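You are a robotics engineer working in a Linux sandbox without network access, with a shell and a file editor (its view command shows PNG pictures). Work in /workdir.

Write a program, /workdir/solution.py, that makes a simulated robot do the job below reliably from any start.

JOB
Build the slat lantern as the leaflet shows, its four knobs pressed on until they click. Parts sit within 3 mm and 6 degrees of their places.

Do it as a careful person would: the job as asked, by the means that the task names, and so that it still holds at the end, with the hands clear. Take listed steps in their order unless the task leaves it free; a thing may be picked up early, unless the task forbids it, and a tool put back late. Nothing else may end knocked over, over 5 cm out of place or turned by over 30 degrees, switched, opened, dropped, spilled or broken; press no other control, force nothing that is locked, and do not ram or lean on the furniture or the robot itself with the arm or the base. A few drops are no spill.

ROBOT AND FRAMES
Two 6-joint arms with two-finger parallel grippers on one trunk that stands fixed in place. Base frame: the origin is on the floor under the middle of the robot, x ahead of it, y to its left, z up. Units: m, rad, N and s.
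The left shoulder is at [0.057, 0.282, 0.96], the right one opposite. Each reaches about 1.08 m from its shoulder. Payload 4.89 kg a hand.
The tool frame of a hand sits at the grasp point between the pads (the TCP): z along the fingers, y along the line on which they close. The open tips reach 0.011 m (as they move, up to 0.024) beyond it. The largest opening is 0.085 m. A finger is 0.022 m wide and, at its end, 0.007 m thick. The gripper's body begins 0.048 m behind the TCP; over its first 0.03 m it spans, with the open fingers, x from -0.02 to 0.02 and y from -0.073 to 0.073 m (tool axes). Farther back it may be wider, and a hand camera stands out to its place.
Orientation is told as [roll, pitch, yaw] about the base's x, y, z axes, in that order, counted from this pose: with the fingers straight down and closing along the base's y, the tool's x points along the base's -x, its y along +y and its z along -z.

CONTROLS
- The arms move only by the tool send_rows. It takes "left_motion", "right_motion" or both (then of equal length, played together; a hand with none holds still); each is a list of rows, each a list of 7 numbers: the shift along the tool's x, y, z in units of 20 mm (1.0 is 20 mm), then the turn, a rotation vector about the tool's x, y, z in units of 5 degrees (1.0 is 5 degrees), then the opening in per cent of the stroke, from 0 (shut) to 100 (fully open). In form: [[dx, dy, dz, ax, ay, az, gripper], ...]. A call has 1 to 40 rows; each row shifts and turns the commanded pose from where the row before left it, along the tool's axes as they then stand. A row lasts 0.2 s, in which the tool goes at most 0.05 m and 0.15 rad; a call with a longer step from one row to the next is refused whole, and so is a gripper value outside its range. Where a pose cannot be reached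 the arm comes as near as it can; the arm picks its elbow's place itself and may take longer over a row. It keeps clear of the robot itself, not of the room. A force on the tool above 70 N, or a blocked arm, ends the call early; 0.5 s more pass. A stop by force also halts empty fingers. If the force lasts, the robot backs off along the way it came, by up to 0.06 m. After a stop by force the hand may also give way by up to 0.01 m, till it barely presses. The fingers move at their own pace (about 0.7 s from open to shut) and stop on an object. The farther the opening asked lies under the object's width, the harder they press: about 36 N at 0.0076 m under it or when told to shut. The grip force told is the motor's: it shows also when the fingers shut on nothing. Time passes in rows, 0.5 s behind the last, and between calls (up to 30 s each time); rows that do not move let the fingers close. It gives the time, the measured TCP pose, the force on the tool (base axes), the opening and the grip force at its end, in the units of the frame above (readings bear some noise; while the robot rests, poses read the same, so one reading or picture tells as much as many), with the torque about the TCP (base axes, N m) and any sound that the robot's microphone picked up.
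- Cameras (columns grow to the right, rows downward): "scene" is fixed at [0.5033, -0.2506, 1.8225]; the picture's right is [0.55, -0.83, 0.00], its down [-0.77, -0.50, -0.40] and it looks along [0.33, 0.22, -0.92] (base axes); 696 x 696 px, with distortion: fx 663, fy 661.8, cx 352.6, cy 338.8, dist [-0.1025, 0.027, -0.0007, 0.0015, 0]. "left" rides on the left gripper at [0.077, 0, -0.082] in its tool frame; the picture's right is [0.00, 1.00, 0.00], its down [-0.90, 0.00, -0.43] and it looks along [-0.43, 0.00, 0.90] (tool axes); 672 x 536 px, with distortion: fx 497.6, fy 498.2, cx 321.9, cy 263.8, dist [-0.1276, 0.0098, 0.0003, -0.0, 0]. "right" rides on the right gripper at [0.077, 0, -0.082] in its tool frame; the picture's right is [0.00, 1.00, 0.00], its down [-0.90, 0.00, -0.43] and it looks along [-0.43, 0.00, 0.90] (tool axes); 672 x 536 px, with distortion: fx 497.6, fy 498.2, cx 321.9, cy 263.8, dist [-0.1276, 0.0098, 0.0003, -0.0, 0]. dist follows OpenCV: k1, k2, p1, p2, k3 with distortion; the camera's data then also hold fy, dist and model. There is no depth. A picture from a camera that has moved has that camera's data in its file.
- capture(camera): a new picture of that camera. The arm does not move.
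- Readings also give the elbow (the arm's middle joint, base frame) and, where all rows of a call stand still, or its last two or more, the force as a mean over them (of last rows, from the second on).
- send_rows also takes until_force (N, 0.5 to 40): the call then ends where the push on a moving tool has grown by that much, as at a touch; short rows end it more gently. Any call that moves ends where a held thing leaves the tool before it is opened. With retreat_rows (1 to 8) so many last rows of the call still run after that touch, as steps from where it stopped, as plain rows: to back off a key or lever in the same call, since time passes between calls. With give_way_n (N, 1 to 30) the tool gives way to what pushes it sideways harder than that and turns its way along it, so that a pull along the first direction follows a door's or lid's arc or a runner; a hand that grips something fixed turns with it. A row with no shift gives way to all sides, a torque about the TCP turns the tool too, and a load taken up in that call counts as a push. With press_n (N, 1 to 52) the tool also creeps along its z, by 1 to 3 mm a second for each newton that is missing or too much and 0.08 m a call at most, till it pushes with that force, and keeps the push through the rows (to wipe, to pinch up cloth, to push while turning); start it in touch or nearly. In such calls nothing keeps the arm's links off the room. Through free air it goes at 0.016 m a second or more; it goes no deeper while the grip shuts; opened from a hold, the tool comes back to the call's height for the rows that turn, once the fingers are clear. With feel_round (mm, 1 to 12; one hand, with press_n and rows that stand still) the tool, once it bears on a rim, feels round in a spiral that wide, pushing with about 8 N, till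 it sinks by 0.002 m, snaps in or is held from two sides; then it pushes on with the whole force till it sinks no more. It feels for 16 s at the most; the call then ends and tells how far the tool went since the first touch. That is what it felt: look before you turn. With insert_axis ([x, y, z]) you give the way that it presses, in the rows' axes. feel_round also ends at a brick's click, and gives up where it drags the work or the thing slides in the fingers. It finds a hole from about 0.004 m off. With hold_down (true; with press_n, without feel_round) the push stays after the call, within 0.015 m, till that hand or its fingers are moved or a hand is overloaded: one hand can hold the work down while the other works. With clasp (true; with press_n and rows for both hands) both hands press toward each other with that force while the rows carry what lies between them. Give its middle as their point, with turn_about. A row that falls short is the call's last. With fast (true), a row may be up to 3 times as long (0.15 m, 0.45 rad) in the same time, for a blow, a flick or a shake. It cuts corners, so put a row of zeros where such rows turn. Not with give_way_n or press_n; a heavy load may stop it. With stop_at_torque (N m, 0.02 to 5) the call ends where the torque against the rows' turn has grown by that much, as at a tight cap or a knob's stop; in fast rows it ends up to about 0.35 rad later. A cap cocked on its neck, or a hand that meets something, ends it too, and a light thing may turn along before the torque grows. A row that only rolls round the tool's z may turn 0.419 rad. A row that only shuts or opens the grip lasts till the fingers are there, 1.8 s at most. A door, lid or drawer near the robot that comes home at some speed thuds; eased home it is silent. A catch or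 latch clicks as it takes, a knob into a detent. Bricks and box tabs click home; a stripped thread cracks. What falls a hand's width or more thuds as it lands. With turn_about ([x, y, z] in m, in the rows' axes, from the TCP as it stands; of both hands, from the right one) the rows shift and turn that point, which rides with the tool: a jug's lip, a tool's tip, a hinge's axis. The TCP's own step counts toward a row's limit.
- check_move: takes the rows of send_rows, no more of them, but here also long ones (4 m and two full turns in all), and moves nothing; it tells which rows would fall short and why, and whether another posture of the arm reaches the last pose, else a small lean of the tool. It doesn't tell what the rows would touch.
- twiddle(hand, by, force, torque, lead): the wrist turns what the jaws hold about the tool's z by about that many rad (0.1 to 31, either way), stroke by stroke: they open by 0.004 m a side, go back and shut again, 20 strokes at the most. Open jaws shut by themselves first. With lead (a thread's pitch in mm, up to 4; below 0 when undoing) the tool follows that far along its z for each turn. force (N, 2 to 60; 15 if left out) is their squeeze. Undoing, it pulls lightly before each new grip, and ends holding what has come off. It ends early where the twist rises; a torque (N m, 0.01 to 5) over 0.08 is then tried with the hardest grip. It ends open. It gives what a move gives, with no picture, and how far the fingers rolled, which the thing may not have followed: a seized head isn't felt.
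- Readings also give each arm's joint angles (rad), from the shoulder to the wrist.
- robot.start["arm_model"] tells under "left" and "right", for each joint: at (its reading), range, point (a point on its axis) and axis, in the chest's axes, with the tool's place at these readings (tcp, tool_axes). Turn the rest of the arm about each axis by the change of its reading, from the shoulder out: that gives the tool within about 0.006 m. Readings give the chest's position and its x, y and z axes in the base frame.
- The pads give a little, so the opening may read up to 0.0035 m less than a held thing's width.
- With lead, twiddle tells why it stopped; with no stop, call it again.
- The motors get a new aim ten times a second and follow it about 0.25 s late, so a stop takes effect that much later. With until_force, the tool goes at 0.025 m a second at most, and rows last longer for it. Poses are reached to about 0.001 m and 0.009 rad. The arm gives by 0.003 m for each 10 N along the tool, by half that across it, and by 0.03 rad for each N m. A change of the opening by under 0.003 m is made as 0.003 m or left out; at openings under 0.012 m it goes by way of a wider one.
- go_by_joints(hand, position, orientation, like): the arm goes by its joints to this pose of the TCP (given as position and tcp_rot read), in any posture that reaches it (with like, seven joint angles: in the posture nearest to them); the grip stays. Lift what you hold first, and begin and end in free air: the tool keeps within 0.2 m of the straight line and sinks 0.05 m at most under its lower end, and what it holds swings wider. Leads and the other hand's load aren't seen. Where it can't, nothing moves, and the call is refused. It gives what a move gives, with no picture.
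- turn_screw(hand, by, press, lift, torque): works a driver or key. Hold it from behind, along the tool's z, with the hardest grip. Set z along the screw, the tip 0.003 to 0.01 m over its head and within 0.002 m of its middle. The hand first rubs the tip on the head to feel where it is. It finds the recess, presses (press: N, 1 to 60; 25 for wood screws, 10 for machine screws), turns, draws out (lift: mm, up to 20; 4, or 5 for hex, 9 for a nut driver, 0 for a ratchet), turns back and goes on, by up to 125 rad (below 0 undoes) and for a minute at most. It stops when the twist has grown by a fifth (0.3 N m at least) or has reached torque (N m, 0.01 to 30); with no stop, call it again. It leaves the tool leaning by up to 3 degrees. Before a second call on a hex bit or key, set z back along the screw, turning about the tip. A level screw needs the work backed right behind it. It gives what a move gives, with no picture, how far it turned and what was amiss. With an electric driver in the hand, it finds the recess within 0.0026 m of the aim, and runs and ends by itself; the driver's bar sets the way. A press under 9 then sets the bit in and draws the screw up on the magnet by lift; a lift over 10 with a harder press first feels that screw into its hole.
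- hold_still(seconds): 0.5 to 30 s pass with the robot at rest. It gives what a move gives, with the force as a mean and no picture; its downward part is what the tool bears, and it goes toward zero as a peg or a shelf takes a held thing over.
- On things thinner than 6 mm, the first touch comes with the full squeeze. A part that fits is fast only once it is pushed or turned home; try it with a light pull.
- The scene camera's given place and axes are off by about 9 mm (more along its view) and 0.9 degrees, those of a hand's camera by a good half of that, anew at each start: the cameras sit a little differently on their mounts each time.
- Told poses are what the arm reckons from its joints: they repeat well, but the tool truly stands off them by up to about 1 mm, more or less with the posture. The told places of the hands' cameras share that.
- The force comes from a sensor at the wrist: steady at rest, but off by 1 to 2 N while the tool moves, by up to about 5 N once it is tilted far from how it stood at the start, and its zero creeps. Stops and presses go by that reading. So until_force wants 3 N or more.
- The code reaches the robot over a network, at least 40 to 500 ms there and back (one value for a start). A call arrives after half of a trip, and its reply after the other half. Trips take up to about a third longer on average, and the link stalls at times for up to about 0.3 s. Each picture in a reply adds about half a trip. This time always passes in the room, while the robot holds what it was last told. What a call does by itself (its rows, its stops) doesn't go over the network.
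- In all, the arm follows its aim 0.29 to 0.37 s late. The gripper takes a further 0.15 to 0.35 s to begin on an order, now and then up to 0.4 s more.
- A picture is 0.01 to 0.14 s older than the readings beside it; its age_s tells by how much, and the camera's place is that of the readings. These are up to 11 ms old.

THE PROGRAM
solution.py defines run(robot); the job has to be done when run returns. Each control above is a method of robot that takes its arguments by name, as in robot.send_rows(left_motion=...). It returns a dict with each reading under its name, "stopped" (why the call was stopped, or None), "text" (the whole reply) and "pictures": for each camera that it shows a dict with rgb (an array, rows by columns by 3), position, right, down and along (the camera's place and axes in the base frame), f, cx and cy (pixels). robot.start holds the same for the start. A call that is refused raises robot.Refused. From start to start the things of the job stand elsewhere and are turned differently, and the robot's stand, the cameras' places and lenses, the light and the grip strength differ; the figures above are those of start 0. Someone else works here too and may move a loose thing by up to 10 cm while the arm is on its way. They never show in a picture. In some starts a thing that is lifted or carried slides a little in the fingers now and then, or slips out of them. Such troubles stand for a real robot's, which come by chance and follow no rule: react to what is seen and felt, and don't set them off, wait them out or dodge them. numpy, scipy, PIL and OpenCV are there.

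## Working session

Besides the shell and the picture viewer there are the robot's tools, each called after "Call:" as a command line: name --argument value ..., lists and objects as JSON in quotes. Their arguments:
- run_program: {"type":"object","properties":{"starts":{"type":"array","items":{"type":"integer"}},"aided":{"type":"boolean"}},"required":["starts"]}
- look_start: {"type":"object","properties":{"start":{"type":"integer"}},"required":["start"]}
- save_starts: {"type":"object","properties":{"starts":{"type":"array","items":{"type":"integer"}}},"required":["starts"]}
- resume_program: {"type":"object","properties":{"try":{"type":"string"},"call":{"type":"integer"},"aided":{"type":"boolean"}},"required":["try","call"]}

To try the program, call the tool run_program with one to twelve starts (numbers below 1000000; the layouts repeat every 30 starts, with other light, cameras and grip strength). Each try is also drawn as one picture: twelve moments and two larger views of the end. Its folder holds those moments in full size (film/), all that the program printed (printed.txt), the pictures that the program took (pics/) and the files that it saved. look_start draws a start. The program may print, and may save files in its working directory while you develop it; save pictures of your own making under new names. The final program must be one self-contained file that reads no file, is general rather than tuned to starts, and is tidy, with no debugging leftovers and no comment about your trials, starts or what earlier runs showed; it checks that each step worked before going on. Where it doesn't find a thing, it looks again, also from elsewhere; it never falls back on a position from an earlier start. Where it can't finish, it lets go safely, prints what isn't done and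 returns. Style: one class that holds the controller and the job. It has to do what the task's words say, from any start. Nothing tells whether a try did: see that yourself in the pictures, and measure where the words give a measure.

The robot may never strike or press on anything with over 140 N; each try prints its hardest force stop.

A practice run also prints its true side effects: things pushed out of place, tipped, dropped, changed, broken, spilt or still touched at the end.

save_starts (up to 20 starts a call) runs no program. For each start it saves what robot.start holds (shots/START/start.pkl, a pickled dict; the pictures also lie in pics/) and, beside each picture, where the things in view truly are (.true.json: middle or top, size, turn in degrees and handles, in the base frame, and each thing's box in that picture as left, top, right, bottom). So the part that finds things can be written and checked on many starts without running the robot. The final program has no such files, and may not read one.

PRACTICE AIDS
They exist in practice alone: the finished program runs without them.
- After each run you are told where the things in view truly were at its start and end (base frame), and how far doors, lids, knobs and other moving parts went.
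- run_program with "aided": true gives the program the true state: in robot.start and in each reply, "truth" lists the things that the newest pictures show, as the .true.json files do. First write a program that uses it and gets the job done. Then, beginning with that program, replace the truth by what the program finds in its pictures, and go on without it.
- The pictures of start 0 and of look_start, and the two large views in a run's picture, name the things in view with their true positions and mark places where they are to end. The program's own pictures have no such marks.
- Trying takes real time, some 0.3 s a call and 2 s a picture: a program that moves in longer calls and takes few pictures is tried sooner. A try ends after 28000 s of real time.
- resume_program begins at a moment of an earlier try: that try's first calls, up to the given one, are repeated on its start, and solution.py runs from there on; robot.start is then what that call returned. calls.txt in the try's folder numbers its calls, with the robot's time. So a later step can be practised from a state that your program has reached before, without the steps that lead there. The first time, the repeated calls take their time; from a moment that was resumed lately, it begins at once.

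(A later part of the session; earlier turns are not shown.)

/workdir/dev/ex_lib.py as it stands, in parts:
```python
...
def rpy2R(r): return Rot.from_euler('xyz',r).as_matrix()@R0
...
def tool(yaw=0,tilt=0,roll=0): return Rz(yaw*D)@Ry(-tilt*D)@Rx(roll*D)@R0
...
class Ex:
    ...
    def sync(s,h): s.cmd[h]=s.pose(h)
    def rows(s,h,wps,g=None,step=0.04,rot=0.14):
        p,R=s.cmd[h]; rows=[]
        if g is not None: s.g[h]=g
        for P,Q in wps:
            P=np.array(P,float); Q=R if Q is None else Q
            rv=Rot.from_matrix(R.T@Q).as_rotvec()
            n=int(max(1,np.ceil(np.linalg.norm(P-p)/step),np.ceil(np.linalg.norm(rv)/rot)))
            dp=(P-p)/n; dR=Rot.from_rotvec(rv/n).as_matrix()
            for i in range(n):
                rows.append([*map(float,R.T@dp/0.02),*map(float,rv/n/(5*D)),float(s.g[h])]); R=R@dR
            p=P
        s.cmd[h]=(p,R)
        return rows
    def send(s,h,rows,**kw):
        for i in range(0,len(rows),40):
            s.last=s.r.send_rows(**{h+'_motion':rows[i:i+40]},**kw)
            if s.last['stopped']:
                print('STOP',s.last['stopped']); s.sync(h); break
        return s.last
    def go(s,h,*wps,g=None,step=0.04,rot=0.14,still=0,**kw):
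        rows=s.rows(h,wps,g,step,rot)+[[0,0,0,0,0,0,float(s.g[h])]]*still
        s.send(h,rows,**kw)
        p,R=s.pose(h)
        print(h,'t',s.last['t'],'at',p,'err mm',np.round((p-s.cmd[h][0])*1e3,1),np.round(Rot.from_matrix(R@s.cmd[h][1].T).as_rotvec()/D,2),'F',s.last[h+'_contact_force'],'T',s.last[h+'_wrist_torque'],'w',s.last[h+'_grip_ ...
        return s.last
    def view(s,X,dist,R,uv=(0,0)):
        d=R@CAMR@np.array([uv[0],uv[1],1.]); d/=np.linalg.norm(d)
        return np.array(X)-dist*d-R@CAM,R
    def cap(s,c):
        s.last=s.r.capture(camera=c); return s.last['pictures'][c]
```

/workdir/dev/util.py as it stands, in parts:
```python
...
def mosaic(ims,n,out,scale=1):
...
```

Call:
run_program --starts '[0]' --aided true

```text
start 0: the program ran to its end; ended at 55 s after 29 calls; force stops 0; side effects: none; picture: runs/003_start0/film.png
truly, at the start (base frame, m): lantern base middle [0.777, -0.062, 0.754], turned -17.0 degrees; candle dish middle [0.785, -0.349, 0.75], turned 149.0 degrees; pillar candle middle [0.839, -0.426, 0.775], turned -113.0 degrees; corner post middle [0.844, -0.207, 0.83], turned -88.0 degrees; corner post middle [0.72, -0.21, 0.83], turned 2.0 degrees; door post middle [0.906, -0.205, 0.83], turned -88.0 degrees; door post middle [0.782, -0.209, 0.83], turned 92.0 degrees; red slat middle [0.799, 0.114, 0.765], turned -87.0 degrees; red slat middle [0.675, 0.108, 0.765], turned -87.0 degrees; red slat middle [0.891, 0.12, 0.765], turned -87.0 degrees; yellow slat middle [0.737, 0.111, 0.765], turned -87.0 degrees; yellow slat middle [0.922, 0.121, 0.765], turned -87.0 degrees; yellow slat middle [0.829, 0.116, 0.765], turned -87.0 degrees; teal slat middle [0.706, 0.109, 0.765], turned -87.0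 degrees; teal slat middle [0.86, 0.118, 0.765], turned -87.0 degrees; teal slat middle [0.768, 0.113, 0.765], turned -87.0 degrees
truly, at the end (base frame, m): lantern base middle [0.777, -0.062, 0.754], turned -17.0 degrees; candle dish middle [0.785, -0.349, 0.75], turned 149.0 degrees; pillar candle middle [0.839, -0.426, 0.775], turned -113.0 degrees; corner post middle [0.844, -0.207, 0.83], turned -88.0 degrees; corner post middle [0.72, -0.21, 0.83], turned 2.0 degrees; door post middle [0.906, -0.205, 0.83], turned -88.0 degrees; door post middle [0.782, -0.209, 0.83], turned 92.0 degrees; red slat middle [0.799, 0.114, 0.765], turned -87.0 degrees; red slat middle [0.675, 0.108, 0.765], turned -87.0 degrees; red slat middle [0.891, 0.12, 0.765], turned -87.0 degrees; yellow slat middle [0.737, 0.111, 0.765], turned -87.0 degrees; yellow slat middle [0.922, 0.121, 0.765], turned -87.0 degrees; yellow slat middle [0.829, 0.116, 0.765], turned -87.0 degrees; teal slat middle [0.706, 0.109, 0.765], turned -87.0 degrees; teal slat middle [0.86, 0.118, 0.765], turned -87.0 degrees; teal slat middle [0.768, 0.113, 0.765], turned -87.0 degrees
.3] T [-0.15, -0.07, -0.02] w 0.0851 0.0 []
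cap 1.3381996154785156 0.15 0.75
left t 6.5 at [0.9768 0.1251 1.0662] err mm [-147.5  121.1   40.3] [0.2  1.26 0.98] F [0.3, 1.1, -0.2] T [-0.15, -0.01, -0.04] w 0.0851 0.1 []
cap 1.1889653205871582 0.4 0.75
left t 11.5 at [0.4685 0.465  1.1016] err mm [-151.5  115.    51.6] [-0.01  0.92  0.69] F [0.0, -0.2, 0.2] T [0.05, 0.01, 0.0] w 0.0851 0.0 []
right t 15.0 at [ 0.9614 -0.1219  1.0527] err mm [-153.2  -17.3   26.8] [-0.41  5.66 -2.63] F [-1.8, -1.1, -0.7] T [0.16, -0.28, 0.04] w 0.0851 0.1 []
cap 1.1366221904754639 0.62 0.75
right t 18.1 at [ 0.9462 -0.2193  1.0559] err mm [-158.2  -17.1   30. ] [-0.42  5.71 -2.63] F [-1.4, -1.2, -0.2] T [0.18, -0.18, 0.05] w 0.0851 0.0 []
cap 1.6647093296051025 0.85 0.75
right t 21.0 at [ 0.8895 -0.2206  0.9871] err mm [-164.8  -15.    34.7] [-0.39  5.54 -2.63] F [-2.2, -0.9, 0.3] T [0.13, -0.26, 0.03] w 0.0851 0.0 []
cap 1.2539987564086914 0.87 0.45
right t 24.0 at [ 0.9059 -0.1151  0.9847] err mm [-159.5  -15.6   32.3] [-0.39  5.54 -2.63] F [-1.9, -1.3, 0.1] T [0.19, -0.22, 0.07] w 0.0851 0.0 []
cap 1.276766061782837 0.62 0.45
right t 28.4 at [ 0.4595 -0.3438  1.1274] err mm [-160.5    6.2   77.4] [-0.38  5.34 -2.78] F [0.7, 0.3, -0.2] T [-0.03, 0.09, -0.01] w 0.0851 0.0 []
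left t 33.1 at [0.9272 0.1388 0.9938] err mm [-148.8  121.2   41.4] [-0.01  1.25  0.77] F [-0.1, 0.6, 0.3] T [-0.07, -0.04, 0.01] w 0.0851 0.0 []
cap 1.3875644207000732 0.38 0.45
left t 36.2 at [0.9372 0.2448 0.9933] err mm [-149.9  121.1   40.9] [-0.01  1.25  0.77] F [-0.3, 1.1, 0.3] T [-0.15, -0.06, -0.03] w 0.0851 0.0 []
cap 1.2677905559539795 0.13 0.45
left t 39.2 at [0.9024 0.2469 0.9483] err mm [-151.4  121.1   41.8] [0.03 1.25 0.9 ] F [0.1, 0.4, 0.6] T [-0.06, 0.01, 0.02] w 0.0851 0.2 []
cap 1.4427573680877686 0.13 0.17
left t 42.3 at [0.893  0.1405 0.9486] err mm [-149.7  120.8   42.1] [0.03 1.25 0.9 ] F [-0.4, 0.5, 0.2] T [-0.07, -0.07, 0.02] w 0.0851 0.0 []
cap 1.379106044769287 0.38 0.17
left t 47.0 at [0.4679 0.4646 1.1006] err mm [-152.1  114.6   50.6] [-0.12  1.09  0.86] F [0.2, 0.3, 0.1] T [-0.03, 0.05, 0.0] w 0.0851 0.1 []
right t 51.3 at [ 0.8492 -0.1093  0.968 ] err mm [-162.4  -12.9   37.5] [-0.78  5.65 -2.55] F [-0.9, -0.3, 0.2] T [0.05, -0.12, 0.02] w 0.0851 0.1 []
cap 1.027693271636963 0.62 0.17
right t 54.3 at [ 0.8351 -0.2063  0.9698] err mm [-166.3  -12.3   39.3] [-0.78  5.65 -2.55] F [-0.7, -0.6, -0.1] T [0.09, -0.09, 0.02] w 0.0851 0.2 []
cap 1.713021993637085 0.85 0.17
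taken
```

```bash
cd /workdir; ls runs runs/*; head -c 7000 runs/003_start0/printed.txt; head -c 2500 runs/003_start0/calls.txt
```

```text
runs:
003_start0

runs/003_start0:
calls.txt
film
film.png
pics
printed.txt
solution.py
['Refused', 'start']
left t 1.7 at [0.75   0.1996 1.0501] err mm [ 0.  -0.4  0.1] [0.24 0.14 0.17] F [-0.2, 1.0, 0.4] T [-0.14, -0.05, -0.03] w 0.0851 0.1 []
t: 1.7
left_position: [0.75, 0.1996, 1.0501]
left_tcp_rot: [0.004, -0.346, -0.173]
left_contact_force: [-0.2, 1.0, 0.4]
left_wrist_torque: [-0.14, -0.05, -0.03]
left_grip_width: 0.0851
left_gripper_force: 0.1
left_joint angles: [0.117, 0.382, 0.0, 1.473, 2.203, 1.555, -0.052]
left_elbow: [0.2171, 0.3941, 1.3541]
right_position: [0.5315, -0.1779, 1.0174]
right_tcp_rot: [0.0, 0.0, 0.0]
right_contact_force: [0.1, 0.1, 0.1]
right_wrist_torque: [-0.01, 0.02, 0.0]
right_grip_width: 0.0851
right_gripper_force: 0.0
right_joint angles: [0.22, 0.096, 0.0, 1.794, 1.892, 1.571, 0.22]
right_elbow: [0.0991, -0.4042, 1.3829]
left joints allow a turn about the tool's z of: [2.967, -2.967]
chest position: [-0.0001, -0.0, 0.96]
chest axes: [[1.0, -0.0001, 0.0], [0.0001, 1.0, 0.0001], [0.0, -0.0001, 1.0]]
dict_keys(['stopped', 'text', 't', 'left_position', 'left_tcp_rot', 'left_contact_force', 'left_wrist_torque', 'left_grip_width', 'left_gripper_force', 'left_joint angles', 'left_elbow', 'right_position', 'right_tcp_rot', 'right_contact_force', 'right_wrist_torque', 'right_grip_width', 'right_gripper_force', 'right_joint angles', 'right_elbow', "left joints allow a turn about the tool's z of", 'chest position', 'chest axes', 'truth', 'pictures']) 2.468743324279785
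{'stopped': None, 'text': 'every row is in reach', 'every row is in reach': '', 'truth': [{'name': 'lantern base', 'centre': [0.777, -0.062, 0.754], 'size': [0.15, 0.15, 0.028], 'yaw': -17.0, 'tilt': 0, 'foot_top_z': [0.74, 0.768]}, {'name': 'candle dish', 'centre': [0.785, -0.349, 0.75], 'size': [0.052, 0.052, 0.02], 'yaw': 149.0, 'tilt': 0, 'foot_top_z': [0.74, 0.76]}, {'name': 'pillar candle', 'centre': [0.839, -0.426, 0.775], 'size': [0.038, 0.038, 0.07], 'yaw': -113.0, 'tilt': 0, 'foot_top_z': [0.74, 0.81]}, {'name': 'corner post', 'centre': [0.844, -0.207, 0.83], 'size': [0.024, 0.024, 0.162], 'yaw': -88.0, 'tilt': 0, 'foot_top_z': [0.749, 0.911]}, {'name': 'corner post', 'centre': [0.72, -0.21, 0.83], 'size': [0.024, 0.024, 0.162], 'yaw': 2.0, 'tilt': 0, 'foot_top_z': [0.749, 0.911]}, {'name': 'door post', 'centre': [0.906, -0.205, 0.83], 'size': [0.024, 0.024, 0.162], 'yaw': -88.0, 'tilt': 0, 'foot_top_z': [0.749, 0.911]}, {'name': 'door post', 'centre': [0.782, -0.209, 0.83], 'size': [0.024, 0.024, 0.162], 'yaw': 92.0, 'tilt': 0, 'foot_top_z': [0.749, 0.911]}, {'name': 'red slat', 'centre': [0.799, 0.114, 0.765], 'size': [0.097, 0.006, 0.039], 'yaw': -87.0, 'tilt': 0, 'foot_top_z': [0.746, 0.785]}, {'name': 'red slat', 'centre': [0.675, 0.108, 0.765], 'size': [0.097, 0.006, 0.039], 'yaw': -87.0, 'tilt': 0, 'foot_top_z': [0.746, 0.785]}, {'name': 'red slat', 'centre': [0.891, 0.12, 0.765], 'size': [0.097, 0.006, 0.039], 'yaw': -87.0, 'tilt': 0, 'foot_top_z': [0.746, 0.785]}, {'name': 'yellow slat', 'centre': [0.737, 0.111, 0.765], 'size': [0.097, 0.006, 0.039], 'yaw': -87.0, 'tilt': 0, 'foot_top_z': [0.746, 0.785]}, {'name': 'yellow slat', 'centre': [0.922, 0.121, 0.765], 'size': [0.097, 0.006, 0.039], 'yaw': -87.0, 'tilt': 0, 'foot_top_z': [0.746, 0.785]}, {'name':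 'yellow slat', 'centre': [0.829, 0.116, 0.765], 'size': [0.097, 0.006, 0.039], 'yaw': -87.0, 'tilt': 0, 'foot_top_z': [0.746, 0.785]}, {'name': 'teal slat', 'centre': [0.706, 0.109, 0.765], 'size': [0.097, 0.006, 0.039], 'yaw': -87.0, 'tilt': 0, 'foot_top_z': [0.746, 0.785]}, {'name': 'teal slat', 'centre': [0.86, 0.118, 0.765], 'size': [0.097, 0.006, 0.039], 'yaw': -87.0, 'tilt': 0, 'foot_top_z': [0.746, 0.785]}, {'name': 'teal slat', 'centre': [0.768, 0.113, 0.765], 'size': [0.097, 0.006, 0.039], 'yaw': -87.0, 'tilt': 0, 'foot_top_z': [0.746, 0.785]}], 'pictures': {}}
left t 4.6 at [0.9839 0.143  1.0596] err mm [-151.5   32.9   33.7] [0.32 1.59 1.  ] F [-0.3, 1.1, 0.3] T [-0.15, -0.07, -0.02] w 0.0851 0.0 []
cap 1.3381996154785156 0.15 0.75
left t 6.5 at [0.9768 0.1251 1.0662] err mm [-147.5  121.1   40.3] [0.2  1.26 0.98] F [0.3, 1.1, -0.2] T [-0.15, -0.01, -0.04] w 0.0851 0.1 []
cap 1.1889653205871582 0.4 0.75
left t 11.5 at [0.4685 0.465  1.1016] err mm [-151.5  115.    51.6] [-0.01  0.92  0.69] F [0.0, -0.2, 0.2] T [0.05, 0.01, 0.0] w 0.0851 0.0 []
right t 15.0 at [ 0.9614 -0.1219  1.0527] err mm [-153.2  -17.3   26.8] [-0.41  5.66 -2.63] F [-1.8, -1.1, -0.7] T [0.16, -0.28, 0.04] w 0.0851 0.1 []
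cap 1.1366221904754639 0.62 0.75
right t 18.1 at [ 0.9462 -0.2193  1.0559] err mm [-158.2  -17.1   30. ] [-0.42  5.71 -2.63] F [-1.4, -1.2, -0.2] T [0.18, -0.18, 0.05] w 0.0851 0.0 []
cap 1.6647093296051025 0.85 0.75
right t 21.0 at [ 0.8895 -0.2206  0.9871] err mm [-164.8  -15.    34.7] [-0.39  5.54 -2.63] F [-2.2, -0.9, 0.3] T [0.13, -0.26, 0.03] w 0.0851 0.0 []
cap 1.2539987564086914 0.87 0.45
right t 24.0 at [ 0.9059 -0.1151  0.9847] err mm [-159.5  -15.6   32.3] [-0.39  5.54 -2.63] F [-1.9, -1.3, 0.1] T [0.19, -0.22, 0.07] w 0.0851 0.0 []
cap 1.276766061782837 0.62 0.45
right t 28.4 at [ 0.4595 -0.3438  1.1274] err mm [-160.5    6.2   77.4] [-0.38  5.34 -2.78] F [0.7, 0.3, -0.2] T [-0.03, 0.09, -0.01] w 0.0851 0.0 []
left t 33.1 at [0.9272 0.1388 0.9938] err mm [-148.8  121.2   41.4] [-0.01  1.25  0.77] F [-0.1, 0.6, 0.3] T [-0.07, -0.04, 0.01] w 0.0851 0.0 []
cap 1.3875644207000732 0.38 0.45
left t 36.2 at [0.9372 0.2448 0.9933] err mm [-149.9  121.1   40.9] [-0.01  1.25  0.77] F [-0.3, 1.1, 0.3] T [-0.15, -0.06, -0.03] w 0.0851 0.0 []
cap 1.2677905559539795 0.13 0.45
left t 39.2 at [0.9024 0.2469 0.9483] err mm [-151.4  121.1   41.8] [0.03 1.25 0.9 ] F [0.1, 0.4, 0.6] T [-0.06, 0.01, 0.02] w 0.0851 0.2 []
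cap 1.4427573680877686 0.13 0.17
left t 42.3 at [0.893  0.1405 0.9486] err mm [-149.7  120.8   42.1] [0.03 1.25 0.9 ] F [-0.4, 0.5, 0.2] T [-0.07, -0.07, 0.02] w 0.0851 0.0 []
cap 1.379106044769287 0.38 0.17
left t 47.0 at [0.4679 0.4646 1.1006] err mm [-152.1  114.6   50.6] [-0.12  1.09  0.86] F [0.2, 0.3, 0.1] T [-0.03, 0.05, 0.0] w 0.0851 0.1 []
right t 51.3 at [ 0.8492 -0.1093  0.968 ] err mm [-162.4  -12.9   37.5] [-0.78  5.65 -2.55] F [-0.9, -0.3, 0.2] T [0.05, -0.12, 0.02] w 0.0851 0.1 []
cap 1.027693271636963 0.62 0.17
right t 54.3 at [ 0.8351 -0.2063  0.9698] err mm [-166.3  -12.3   39.3] [-0.78  5.65 -2.55] F [-0.7, -0.6, -0.1] T [0.09, -0.09, 0.02] w 0.0851 0.2 []
cap 1.713021993637085 0.85 0.17
taken
1 1.7 s send_rows
2 2.1 s check_move
3 4.6 s send_rows
4 5.0 s capture
5 6.5 s send_rows
6 6.9 s capture
7 11.5 s send_rows
8 15.0 s send_rows
9 15.5 s capture
10 18.1 s send_rows
11 18.5 s capture
12 21.0 s send_rows
13 21.3 s capture
14 24.0 s send_rows
15 24.3 s capture
16 28.4 s send_rows
17 33.1 s send_rows
18 33.6 s capture
19 36.2 s send_rows
20 36.8 s capture
21 39.2 s send_rows
22 39.6 s capture
23 42.3 s send_rows
24 42.7 s capture
25 47.0 s send_rows
26 51.3 s send_rows
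27 51.6 s capture
28 54.3 s send_rows
29 54.7 s capture
```

```bash
cd /workdir/dev; ls ../runs/003_start0/pics | head -50; python3 -c "
from util import *
f=sorted(glob.glob('../runs/003_start0/pics/*.png'))
print(f)
f=[x for x in f if '/000' not in x]
mosaic([cv2.imread(x)[::-1,::-1] for x in f],4,'../tmp/a.png',0.75)
"
```

```text
000_left.json
000_left.png
000_right.json
000_right.png
000_scene.json
000_scene.png
004_left.json
004_left.png
007_left.json
007_left.png
011_right.json
011_right.png
014_right.json
014_right.png
016_right.json
016_right.png
019_right.json
019_right.png
023_left.json
023_left.png
025_left.json
025_left.png
028_left.json
028_left.png
030_left.json
030_left.png
034_right.json
034_right.png
037_right.json
037_right.png
['../runs/003_start0/pics/000_left.png', '../runs/003_start0/pics/000_right.png', '../runs/003_start0/pics/000_scene.png', '../runs/003_start0/pics/004_left.png', '../runs/003_start0/pics/007_left.png', '../runs/003_start0/pics/011_right.png', '../runs/003_start0/pics/014_right.png', '../runs/003_start0/pics/016_right.png', '../runs/003_start0/pics/019_right.png', '../runs/003_start0/pics/023_left.png', '../runs/003_start0/pics/025_left.png', '../runs/003_start0/pics/028_left.png', '../runs/003_start0/pics/030_left.png', '../runs/003_start0/pics/034_right.png', '../runs/003_start0/pics/037_right.png']
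```

View /workdir/tmp/a.png

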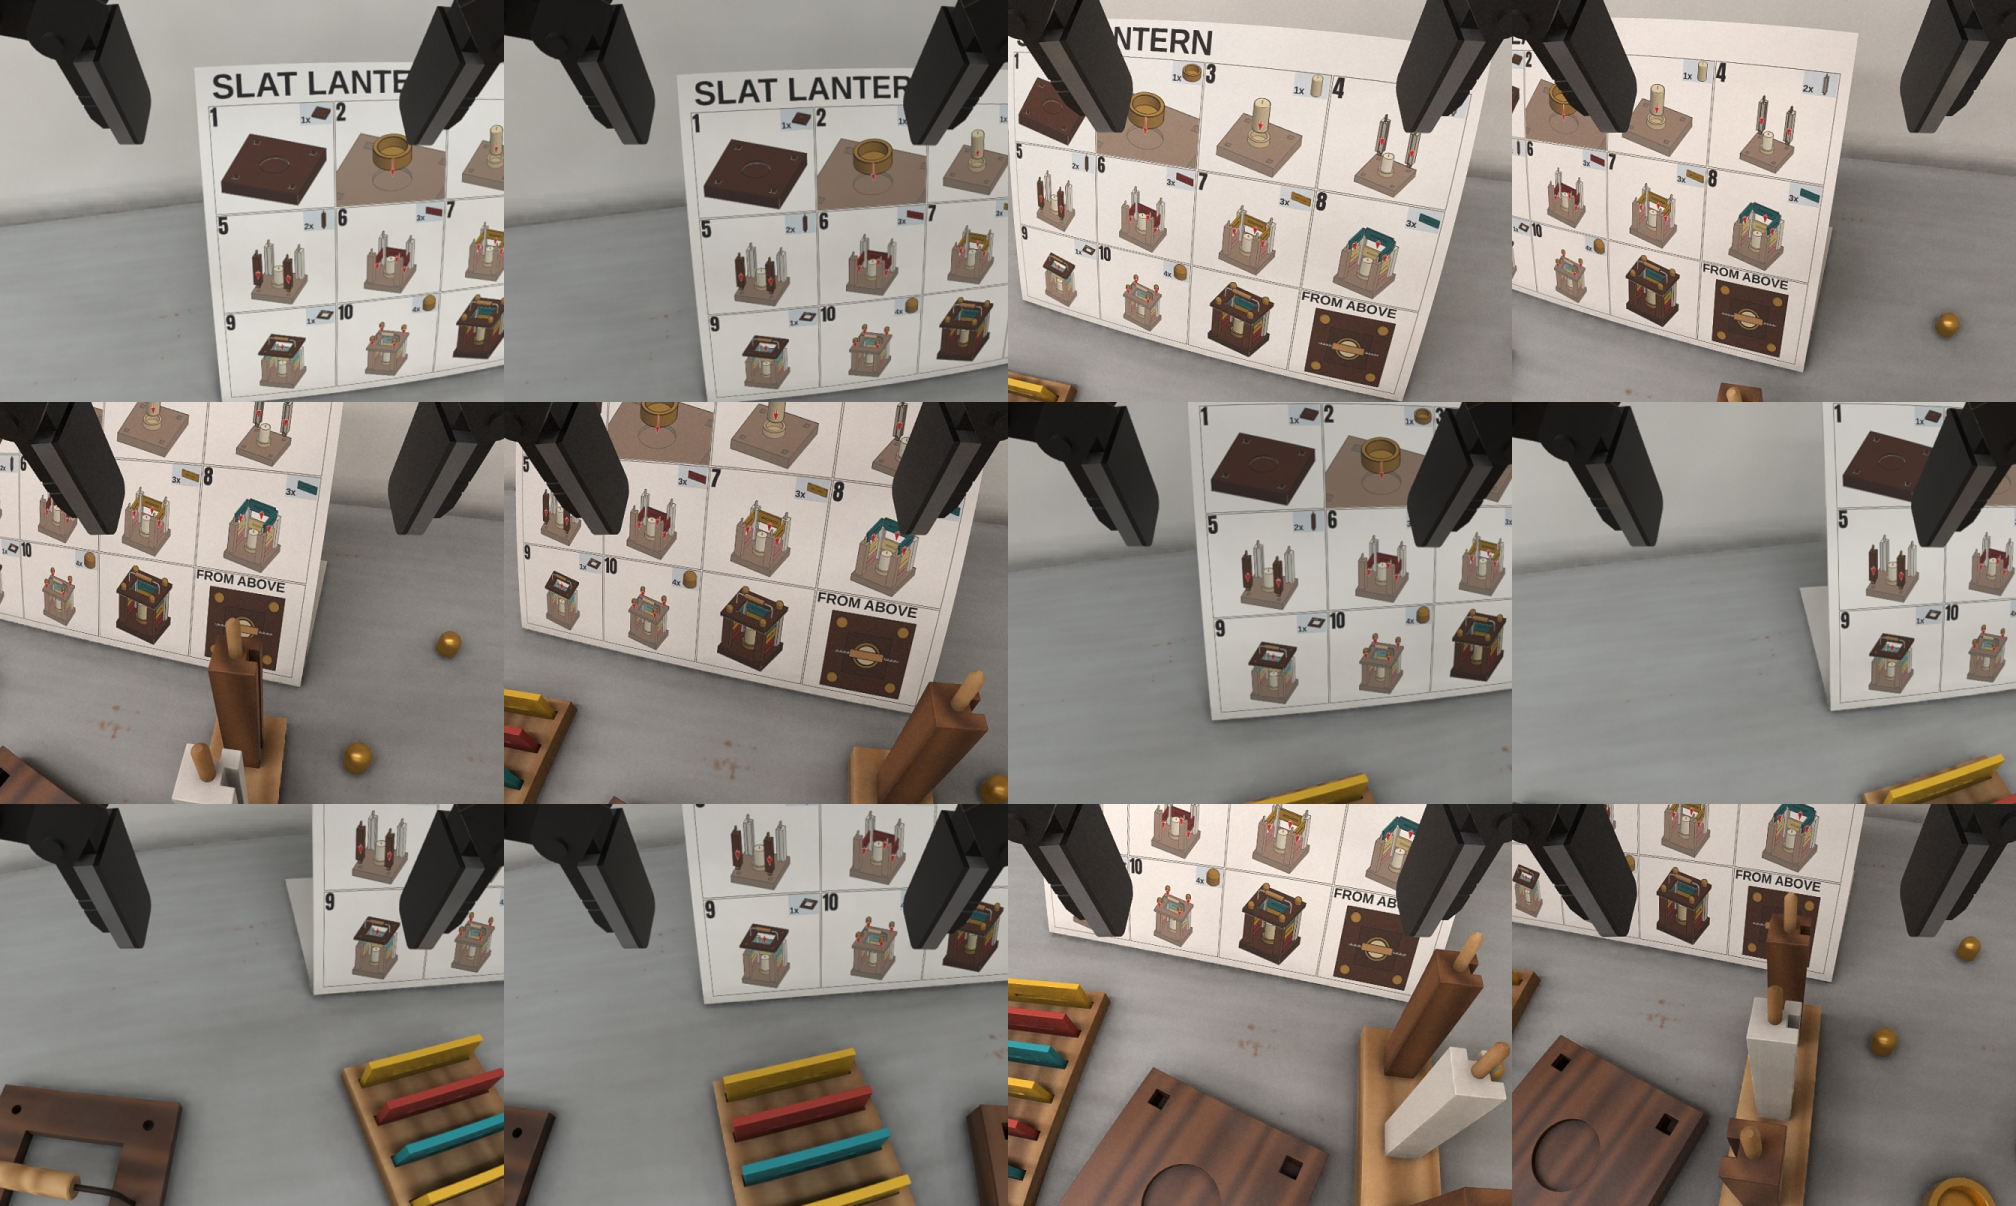

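```bash
cd /workdir/dev; cat >> ex_lib.py <<'EOF'
def ik(h,p,R):
    m=np.array([1,1 if h=='right' else -1,1.])
    z=R[:,2]*m; x=R[:,0]*m
    rel=np.array(p)*m-0.242*z-np.array([0.06,-0.42,0.96])
    r=np.hypot(*rel[:2]); pan=np.arctan2(rel[1],rel[0])-np.arcsin(0.134/r)
    u=np.array([np.cos(pan),np.sin(pan),0]); n=np.array([-u[1],u[0],0])
    a=np.cross(z,n); a/=np.linalg.norm(a)
    w=rel-0.1*a; d=np.hypot(w@u,w[2])
    q7=np.arctan2(np.cross(-a,x)@z,-a@x)
    return d,q7,pan
EOF
cat > t_ik.py <<'EOF'
from ex_lib import *
import pickle
for i in range(0,40,4):
    s=pickle.load(open(f'../shots/{i}/start.pkl','rb'))
    for h in('left','right'):
        d,q7,pan=ik(h,s[h+'_position'],rpy2R(s[h+'_tcp_rot']))
        q=s[h+'_joint angles']
        print(h,round(d,4),round(np.sqrt(.425**2+.392**2+2*.425*.392*np.cos(q[3])),4),round(q7,3),q[6],round(pan,3),q[0], s['chest position'], s['arm_model'][h]['point'][0])
print(ik('left',[0.9839,0.143,1.0596],tool(-12,25)))
EOF
python3 t_ik.py; python3 -c "
from util import *
im=cv2.imread('../runs/003_start0/pics/019_right.png')[::-1,::-1]
cv2.imwrite('../tmp/a.png',cv2.resize(im[60:430,0:600],None,fx=3,fy=3,interpolation=cv2.INTER_CUBIC))
"
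```

```text
left 0.598 0.5979 0.025 0.026 0.025 0.024 [-0.0001, 0.0001, 0.96] [0.06, 0.42, 0.0]
right 0.51 0.5104 0.219 0.218 0.219 0.22 [-0.0001, 0.0001, 0.96] [0.06, -0.42, 0.0]
left 0.5469 0.5468 -0.114 -0.113 -0.114 -0.113 [0.0002, -0.0001, 0.9601] [0.06, 0.42, 0.0]
right 0.5923 0.5921 0.32 0.319 0.32 0.319 [0.0002, -0.0001, 0.9601] [0.06, -0.42, 0.0]
left 0.5228 0.5224 -0.154 -0.154 -0.154 -0.154 [0.0001, 0.0001, 0.9601] [0.06, 0.42, 0.0]
right 0.5828 0.5827 0.356 0.356 0.356 0.356 [0.0001, 0.0001, 0.9601] [0.06, -0.42, 0.0]
left 0.5156 0.5155 0.126 0.126 0.126 0.126 [-0.0, 0.0001, 0.96] [0.06, 0.42, 0.0]
right 0.4973 0.4976 0.218 0.218 0.22 0.22 [-0.0, 0.0001, 0.96] [0.06, -0.42, 0.0]
left 0.5198 0.5196 -0.161 -0.161 -0.159 -0.159 [0.0, 0.0002, 0.96] [0.06, 0.42, 0.0]
right 0.4198 0.4198 -0.67 -0.67 -0.67 -0.67 [0.0, 0.0002, 0.96] [0.06, -0.42, 0.0]
left 0.4896 0.4901 -0.086 -0.086 -0.088 -0.087 [-0.0001, -0.0, 0.96] [0.06, 0.42, 0.0]
right 0.4696 0.4693 0.153 0.154 0.153 0.154 [-0.0001, -0.0, 0.96] [0.06, -0.42, 0.0]
left 0.4939 0.4934 0.212 0.211 0.212 0.211 [0.0001, -0.0002, 0.9599] [0.06, 0.42, 0.0]
right 0.5784 0.5781 0.105 0.105 0.103 0.103 [0.0001, -0.0002, 0.9599] [0.06, -0.42, 0.0]
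left 0.5483 0.5483 0.171 0.169 0.169 0.169 [0.0001, -0.0002, 0.96] [0.06, 0.42, 0.0]
right 0.4521 0.4518 -0.084 -0.084 -0.082 -0.082 [0.0001, -0.0002, 0.96] [0.06, -0.42, 0.0]
left 0.559 0.5594 0.129 0.129 0.127 0.127 [0.0002, -0.0001, 0.96] [0.06, 0.42, 0.0]
right 0.5748 0.5741 -0.168 -0.169 -0.168 -0.169 [0.0002, -0.0001, 0.96] [0.06, -0.42, 0.0]
left 0.5467 0.5468 0.198 0.197 0.196 0.195 [0.0, -0.0001, 0.9601] [0.06, 0.42, 0.0]
right 0.5145 0.5142 0.146 0.145 0.146 0.145 [0.0, -0.0001, 0.9601] [0.06, -0.42, 0.0]
(np.float64(0.8102301606184166), np.float64(-0.05840509722561359), np.float64(0.145012530767318))
```

View /workdir/tmp/a.png

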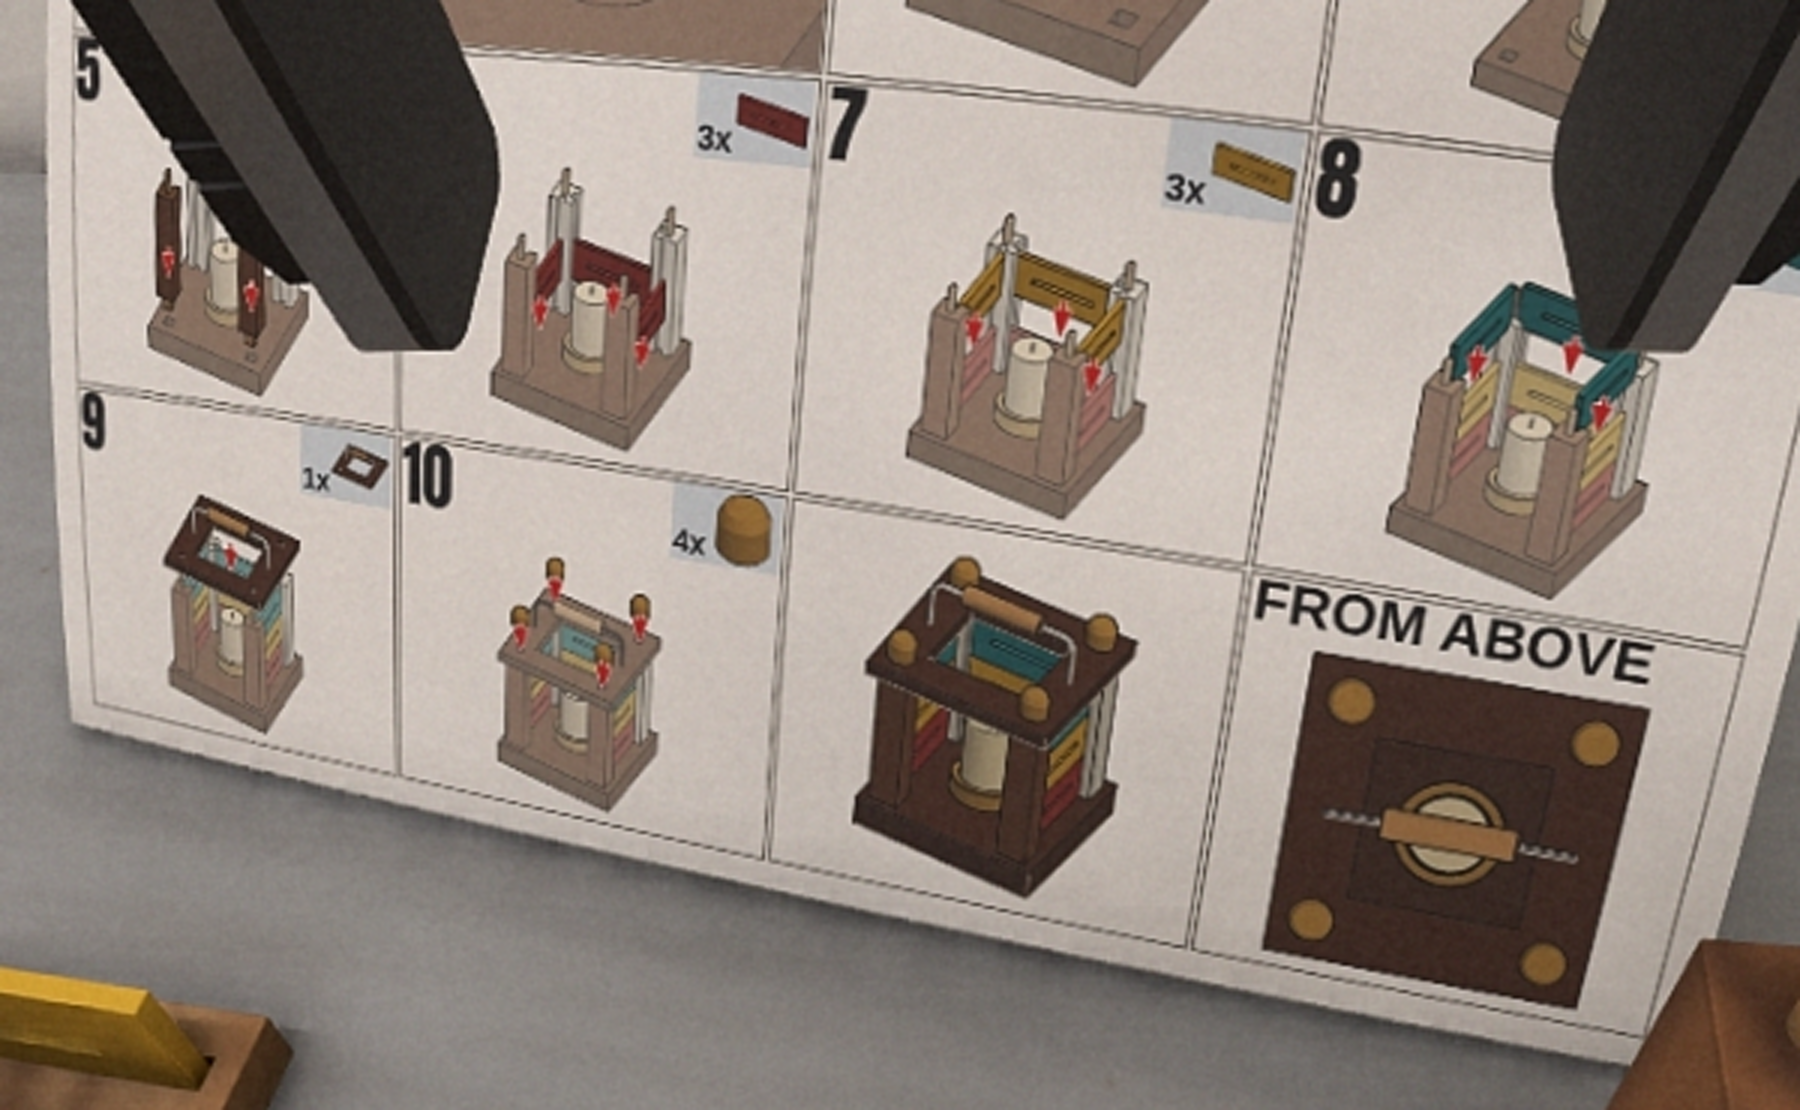

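```bash
cd /workdir/dev; python3 - <<'EOF'
s=open('ex_lib.py').read()
s=s.replace("""        rows=s.rows(h,wps,g,step,rot)+""","""        for P,Q in wps:
            d,q7,pan=ik(h,P,s.cmd[h][1] if Q is None else Q)
            if d>0.808 or abs(q7)>2.95: print('UNREACHABLE',h,P,d,q7); return None
        rows=s.rows(h,wps,g,step,rot)+""")
s=s.replace("""list(s.last.get('pictures',{})))
""","""[l for l in s.last['text'].split('\\n') if not l.startswith(('left','right','chest','t:'))])
        if np.linalg.norm(p-s.cmd[h][0])>0.008: s.sync(h)
""")
s=s.replace("""    def cap(s,c):""","""    def grip(s,h,g):
        s.g[h]=g; s.send(h,[[0,0,0,0,0,0,float(g)]]); print('grip',g,'t',s.last['t'],s.last[h+'_grip_width'],s.last[h+'_gripper_force'],'F',s.last[h+'_contact_force'],'T',s.last[h+'_wrist_torque'],s.last[h+'_position'])
    def cap(s,c):""")
open('ex_lib.py','w').write(s)
EOF
cat > ex2.py <<'EOF'
def run(robot):
    e=Ex(robot)
    def look(h,X,dist,R,uv=(0,-0.12)):
        P,R=e.view(X,dist,R,uv)
        c=e.cmd[h][0]; top=max(c[2],P[2])
        if e.go(h,([c[0],c[1],top],None),([P[0],P[1],top],R),(P,R),still=2): e.cap(h)
    # frame
    F=[0.917,0.404,0.76]
    look('left',F,0.24,tool(0,0)); look('left',F,0.22,tool(-18,30)); look('left',F,0.26,tool(50,25)); look('left',[0.85,0.36,0.76],0.18,tool(-18,0))
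    # slats
    look('left',[0.72,0.11,0.78],0.17,tool(3,0));look('left',[0.675,0.108,0.77],0.15,tool(3,40));look('left',[0.72,0.11,0.78],0.17,tool(-87,-10));look('left',[0.72,0.11,0.78],0.17,tool(-87,25))
    e.go('left',(e.cmd['left'][0]+[0,0,.1],None),([0.62,0.35,1.05],tool()))
    # base
    B=[0.777,-0.062,0.768]
    look('right',B,0.26,tool(0,-15));look('right',[0.71,-0.06,0.768],0.16,tool(-17,0)); look('right',[0.80,-0.06,0.768],0.17,tool(-17,0))
    # posts
    look('right',[0.72,-0.21,0.89],0.15,tool(2,-20));look('right',[0.782,-0.209,0.89],0.15,tool(2,-20));look('right',[0.844,-0.207,0.89],0.15,tool(2,-20));look('right',[0.8,-0.209,0.85],0.25,tool(92,30))
    look('right',[0.8,-0.209,0.88],0.20,tool(92,0))
    # dish, candle, knobs
    look('right',[0.785,-0.349,0.76],0.17,tool(0,-10));look('right',[0.775,-0.43,0.77],0.17,tool(0,30)); look('right',[0.727,-0.362,0.75],0.15,tool(0,35))
    # post
    e.go('right',(e.cmd['right'][0]*[1,1,0]+[0,0,0.98],None),([0.72,-0.21,0.97],tool(2)),([0.72,-0.21,0.873],None),g=60,still=2)
    e.cap('right');e.grip('right',0);e.cap('right')
    e.go('right',([0.72,-0.21,0.885],None),step=0.003,still=2)
    e.go('right',([0.72,-0.21,0.91],None),step=0.005,still=2)
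    e.go('right',([0.72,-0.21,1.06],None),([0.68,-0.08,1.1],tool(2)),still=2);e.cap('right')
    look('left',[0.68,-0.08,1.0],0.16,tool(-90,65));look('left',[0.68,-0.08,1.05],0.25,tool(-90,65))
    e.go('right',([0.68,-0.08,1.1],tool(92)),still=2);e.cap('left')
    look('left',[0.68,-0.08,0.99],0.15,tool(-90,90))
    e.go('left',([0.62,0.35,1.05],tool()))
    e.go('right',([0.72,-0.21,1.06],tool(2)),([0.72,-0.21,0.905],None))
    e.go('right',([0.72,-0.21,0.87],None),until_force=8,still=0);e.grip('right',60)
    e.go('right',([0.72,-0.21,0.97],None))
    # knob
    e.go('right',([0.727,-0.362,0.97],tool(90)),([0.727,-0.362,0.80],None),still=2); e.cap('right')
    e.go('right',([0.727,-0.362,0.768],None),still=2); e.cap('right');e.grip('right',0);e.cap('right')
    e.go('right',([0.727,-0.362,1.0],None),([0.68,-0.12,1.08],tool(90,60)),still=2);e.cap('right')
    look('left',[0.68,-0.11,1.075],0.16,tool(-90,80))
    e.go('right',([0.68,-0.12,1.08],tool(90,0)),still=2);e.cap('left')
    e.go('left',([0.62,0.35,1.05],tool()))
    e.go('right',([0.727,-0.362,1.0],tool(90)),([0.727,-0.362,0.78],None))
    e.go('right',([0.727,-0.362,0.76],None),until_force=5);e.grip('right',60)
    e.go('right',([0.727,-0.362,1.0],None))
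    # slat
    e.go('left',([0.675,0.108,0.95],tool(-87)),([0.675,0.108,0.792],None),g=25,still=2);e.cap('left');e.grip('left',0);e.cap('left')
    e.go('left',([0.675,0.108,0.81],None),step=0.004,still=2)
    e.go('left',([0.675,0.108,1.0],None),([0.68,0.08,1.08],tool(0)),still=2);e.cap('left')
    look('right',[0.68,0.08,1.05],0.17,tool(90,65))
    e.go('left',([0.68,0.08,1.08],tool(-70)),still=2);e.cap('right')
    e.go('right',([0.62,-0.35,1.05],tool()))
    e.go('left',([0.675,0.108,1.0],tool(-87)),([0.675,0.108,0.81],None))
    e.go('left',([0.675,0.108,0.788],None),until_force=5);e.grip('left',25)
    e.go('left',([0.675,0.108,1.0],None))
EOF
cat ex_lib.py ex2.py > ../solution.py
```

```text
(no output)
```

Call:
run_program --starts '[0]' --aided true

```text
start 0: the program ran to its end; ended at 189 s after 85 calls; force stops 0; side effects: none; picture: runs/004_start0/film.png
truly, at the start (base frame, m): lantern base middle [0.777, -0.062, 0.754], turned -17.0 degrees; candle dish middle [0.785, -0.349, 0.75], turned 149.0 degrees; pillar candle middle [0.839, -0.426, 0.775], turned -113.0 degrees; corner post middle [0.844, -0.207, 0.83], turned -88.0 degrees; corner post middle [0.72, -0.21, 0.83], turned 2.0 degrees; door post middle [0.906, -0.205, 0.83], turned -88.0 degrees; door post middle [0.782, -0.209, 0.83], turned 92.0 degrees; red slat middle [0.799, 0.114, 0.765], turned -87.0 degrees; red slat middle [0.675, 0.108, 0.765], turned -87.0 degrees; red slat middle [0.891, 0.12, 0.765], turned -87.0 degrees; yellow slat middle [0.737, 0.111, 0.765], turned -87.0 degrees; yellow slat middle [0.922, 0.121, 0.765], turned -87.0 degrees; yellow slat middle [0.829, 0.116, 0.765], turned -87.0 degrees; teal slat middle [0.706, 0.109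, 0.765], turned -87.0 degrees; teal slat middle [0.86, 0.118, 0.765], turned -87.0 degrees; teal slat middle [0.768, 0.113, 0.765], turned -87.0 degrees
truly, at the end (base frame, m): lantern base middle [0.777, -0.062, 0.754], turned -17.0 degrees; candle dish middle [0.809, -0.337, 0.75], turned 170.0 degrees; pillar candle middle [0.839, -0.426, 0.775], turned -113.0 degrees; corner post middle [0.844, -0.207, 0.83], turned -88.0 degrees; corner post middle [0.721, -0.211, 0.83], turned 2.0 degrees; door post middle [0.906, -0.205, 0.83], turned -88.0 degrees; door post middle [0.782, -0.209, 0.83], turned 92.0 degrees; red slat middle [0.799, 0.114, 0.765], turned -87.0 degrees; red slat middle [0.675, 0.108, 0.766], turned -87.0 degrees; red slat middle [0.891, 0.12, 0.765], turned -87.0 degrees; yellow slat middle [0.737, 0.111, 0.765], turned -87.0 degrees; yellow slat middle [0.922, 0.121, 0.765], turned -87.0 degrees; yellow slat middle [0.829, 0.116, 0.765], turned -87.0 degrees; teal slat middle [0.706, 0.109, 0.765], turned -87.0 degrees; teal slat middle [0.86, 0.118, 0.765], turned -87.0 degrees; teal slat middle [0.768, 0.113, 0.765], turned -87.0 degrees
7 -0.1 ] F [0.2, -0.1, -0.3] T [0.03, 0.02, 0.01] w 0.022 35.9 []
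STOP stopped in row 1 (right hand): the force on the tool changed by as much as was asked; the commanded pose now lies on the row's line, as far along as the tool got
right t 147.8 at [ 0.7265 -0.3621  0.769 ] err mm [0. 0. 0.] [0. 0. 0.] F [0.4, 0.3, 0.0] T [0.0, 0.02, 0.01] w 0.022 35.3 ["stopped in row 1 (right hand): the force on the tool changed by as much as was asked; the commanded pose now lies on the row's line, as far along as the tool got"]
grip 60 t 149.5 0.0508 0.0 F [0.4, 0.0, -0.1] T [0.03, 0.06, 0.01] [0.7265, -0.3621, 0.769]
right t 151.8 at [ 0.7272 -0.3618  1.0007] err mm [0.2 0.2 0.7] [-0.   -0.06 -0.11] F [0.4, -0.2, -0.3] T [0.04, 0.05, -0.01] w 0.0508 0.0 []
left t 156.2 at [0.6749 0.1084 0.7924] err mm [-0.1  0.4  0.4] [-0.    0.06  0.03] F [0.1, -0.2, 0.6] T [0.04, 0.01, 0.02] w 0.0216 0.1 []
grip 0 t 158.7 0.0059 34.7 F [0.0, -0.1, 0.6] T [0.04, -0.01, 0.01] [0.675, 0.1084, 0.7925]
left t 161.9 at [0.6751 0.1083 0.8108] err mm [0.1 0.3 0.8] [ 0.   -0.    0.03] F [-0.2, 0.0, 0.4] T [0.04, -0.03, 0.0] w 0.0059 34.1 []
left t 166.6 at [0.6793 0.0811 1.0808] err mm [-0.7  1.1  0.8] [ 0.   -0.23  0.11] F [0.3, -0.4, -0.4] T [0.07, 0.03, 0.0] w 0.0059 34.3 []
right t 171.5 at [0.6808 0.0178 1.1036] err mm [ 0.8 -0.1 -0.3] [-0.2  -0.    0.07] F [-2.5, 1.9, 0.8] T [-0.26, -0.17, -0.34] w 0.0508 0.1 []
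left t 175.4 at [0.6792 0.0808 1.0808] err mm [-0.8  0.8  0.8] [-0.16 -0.06  0.21] F [-0.2, -0.2, -0.1] T [0.05, -0.02, 0.0] w 0.0059 34.0 []
right t 179.8 at [ 0.6202 -0.3495  1.0506] err mm [0.2 0.5 0.6] [-0.11 -0.11 -0.11] F [0.0, 0.1, -0.3] T [-0.01, -0.02, 0.02] w 0.0508 0.0 []
left t 182.5 at [0.6752 0.1081 0.8106] err mm [0.2 0.1 0.6] [-0.11 -0.01  0.14] F [-0.2, 0.3, 0.0] T [-0.03, -0.03, 0.01] w 0.0059 34.8 []
STOP stopped in row 1 (left hand): the force on the tool changed by as much as was asked; the commanded pose now lies on the row's line, as far along as the tool got
left t 184.5 at [0.6748 0.1083 0.7979] err mm [0. 0. 0.] [0. 0. 0.] F [0.1, 0.0, 1.2] T [0.03, -0.07, 0.01] w 0.0059 34.8 ["stopped in row 1 (left hand): the force on the tool changed by as much as was asked; the commanded pose now lies on the row's line, as far along as the tool got"]
grip 25 t 186.1 0.0209 0.0 F [-0.3, 0.0, 0.4] T [0.01, -0.05, 0.01] [0.6747, 0.1083, 0.7979]
left t 188.4 at [0.6753 0.108  1.0001] err mm [0.3 0.  0.1] [0. 0. 0.] F [0.0, 0.1, 0.0] T [0.01, 0.0, 0.0] w 0.0209 0.1 []
```

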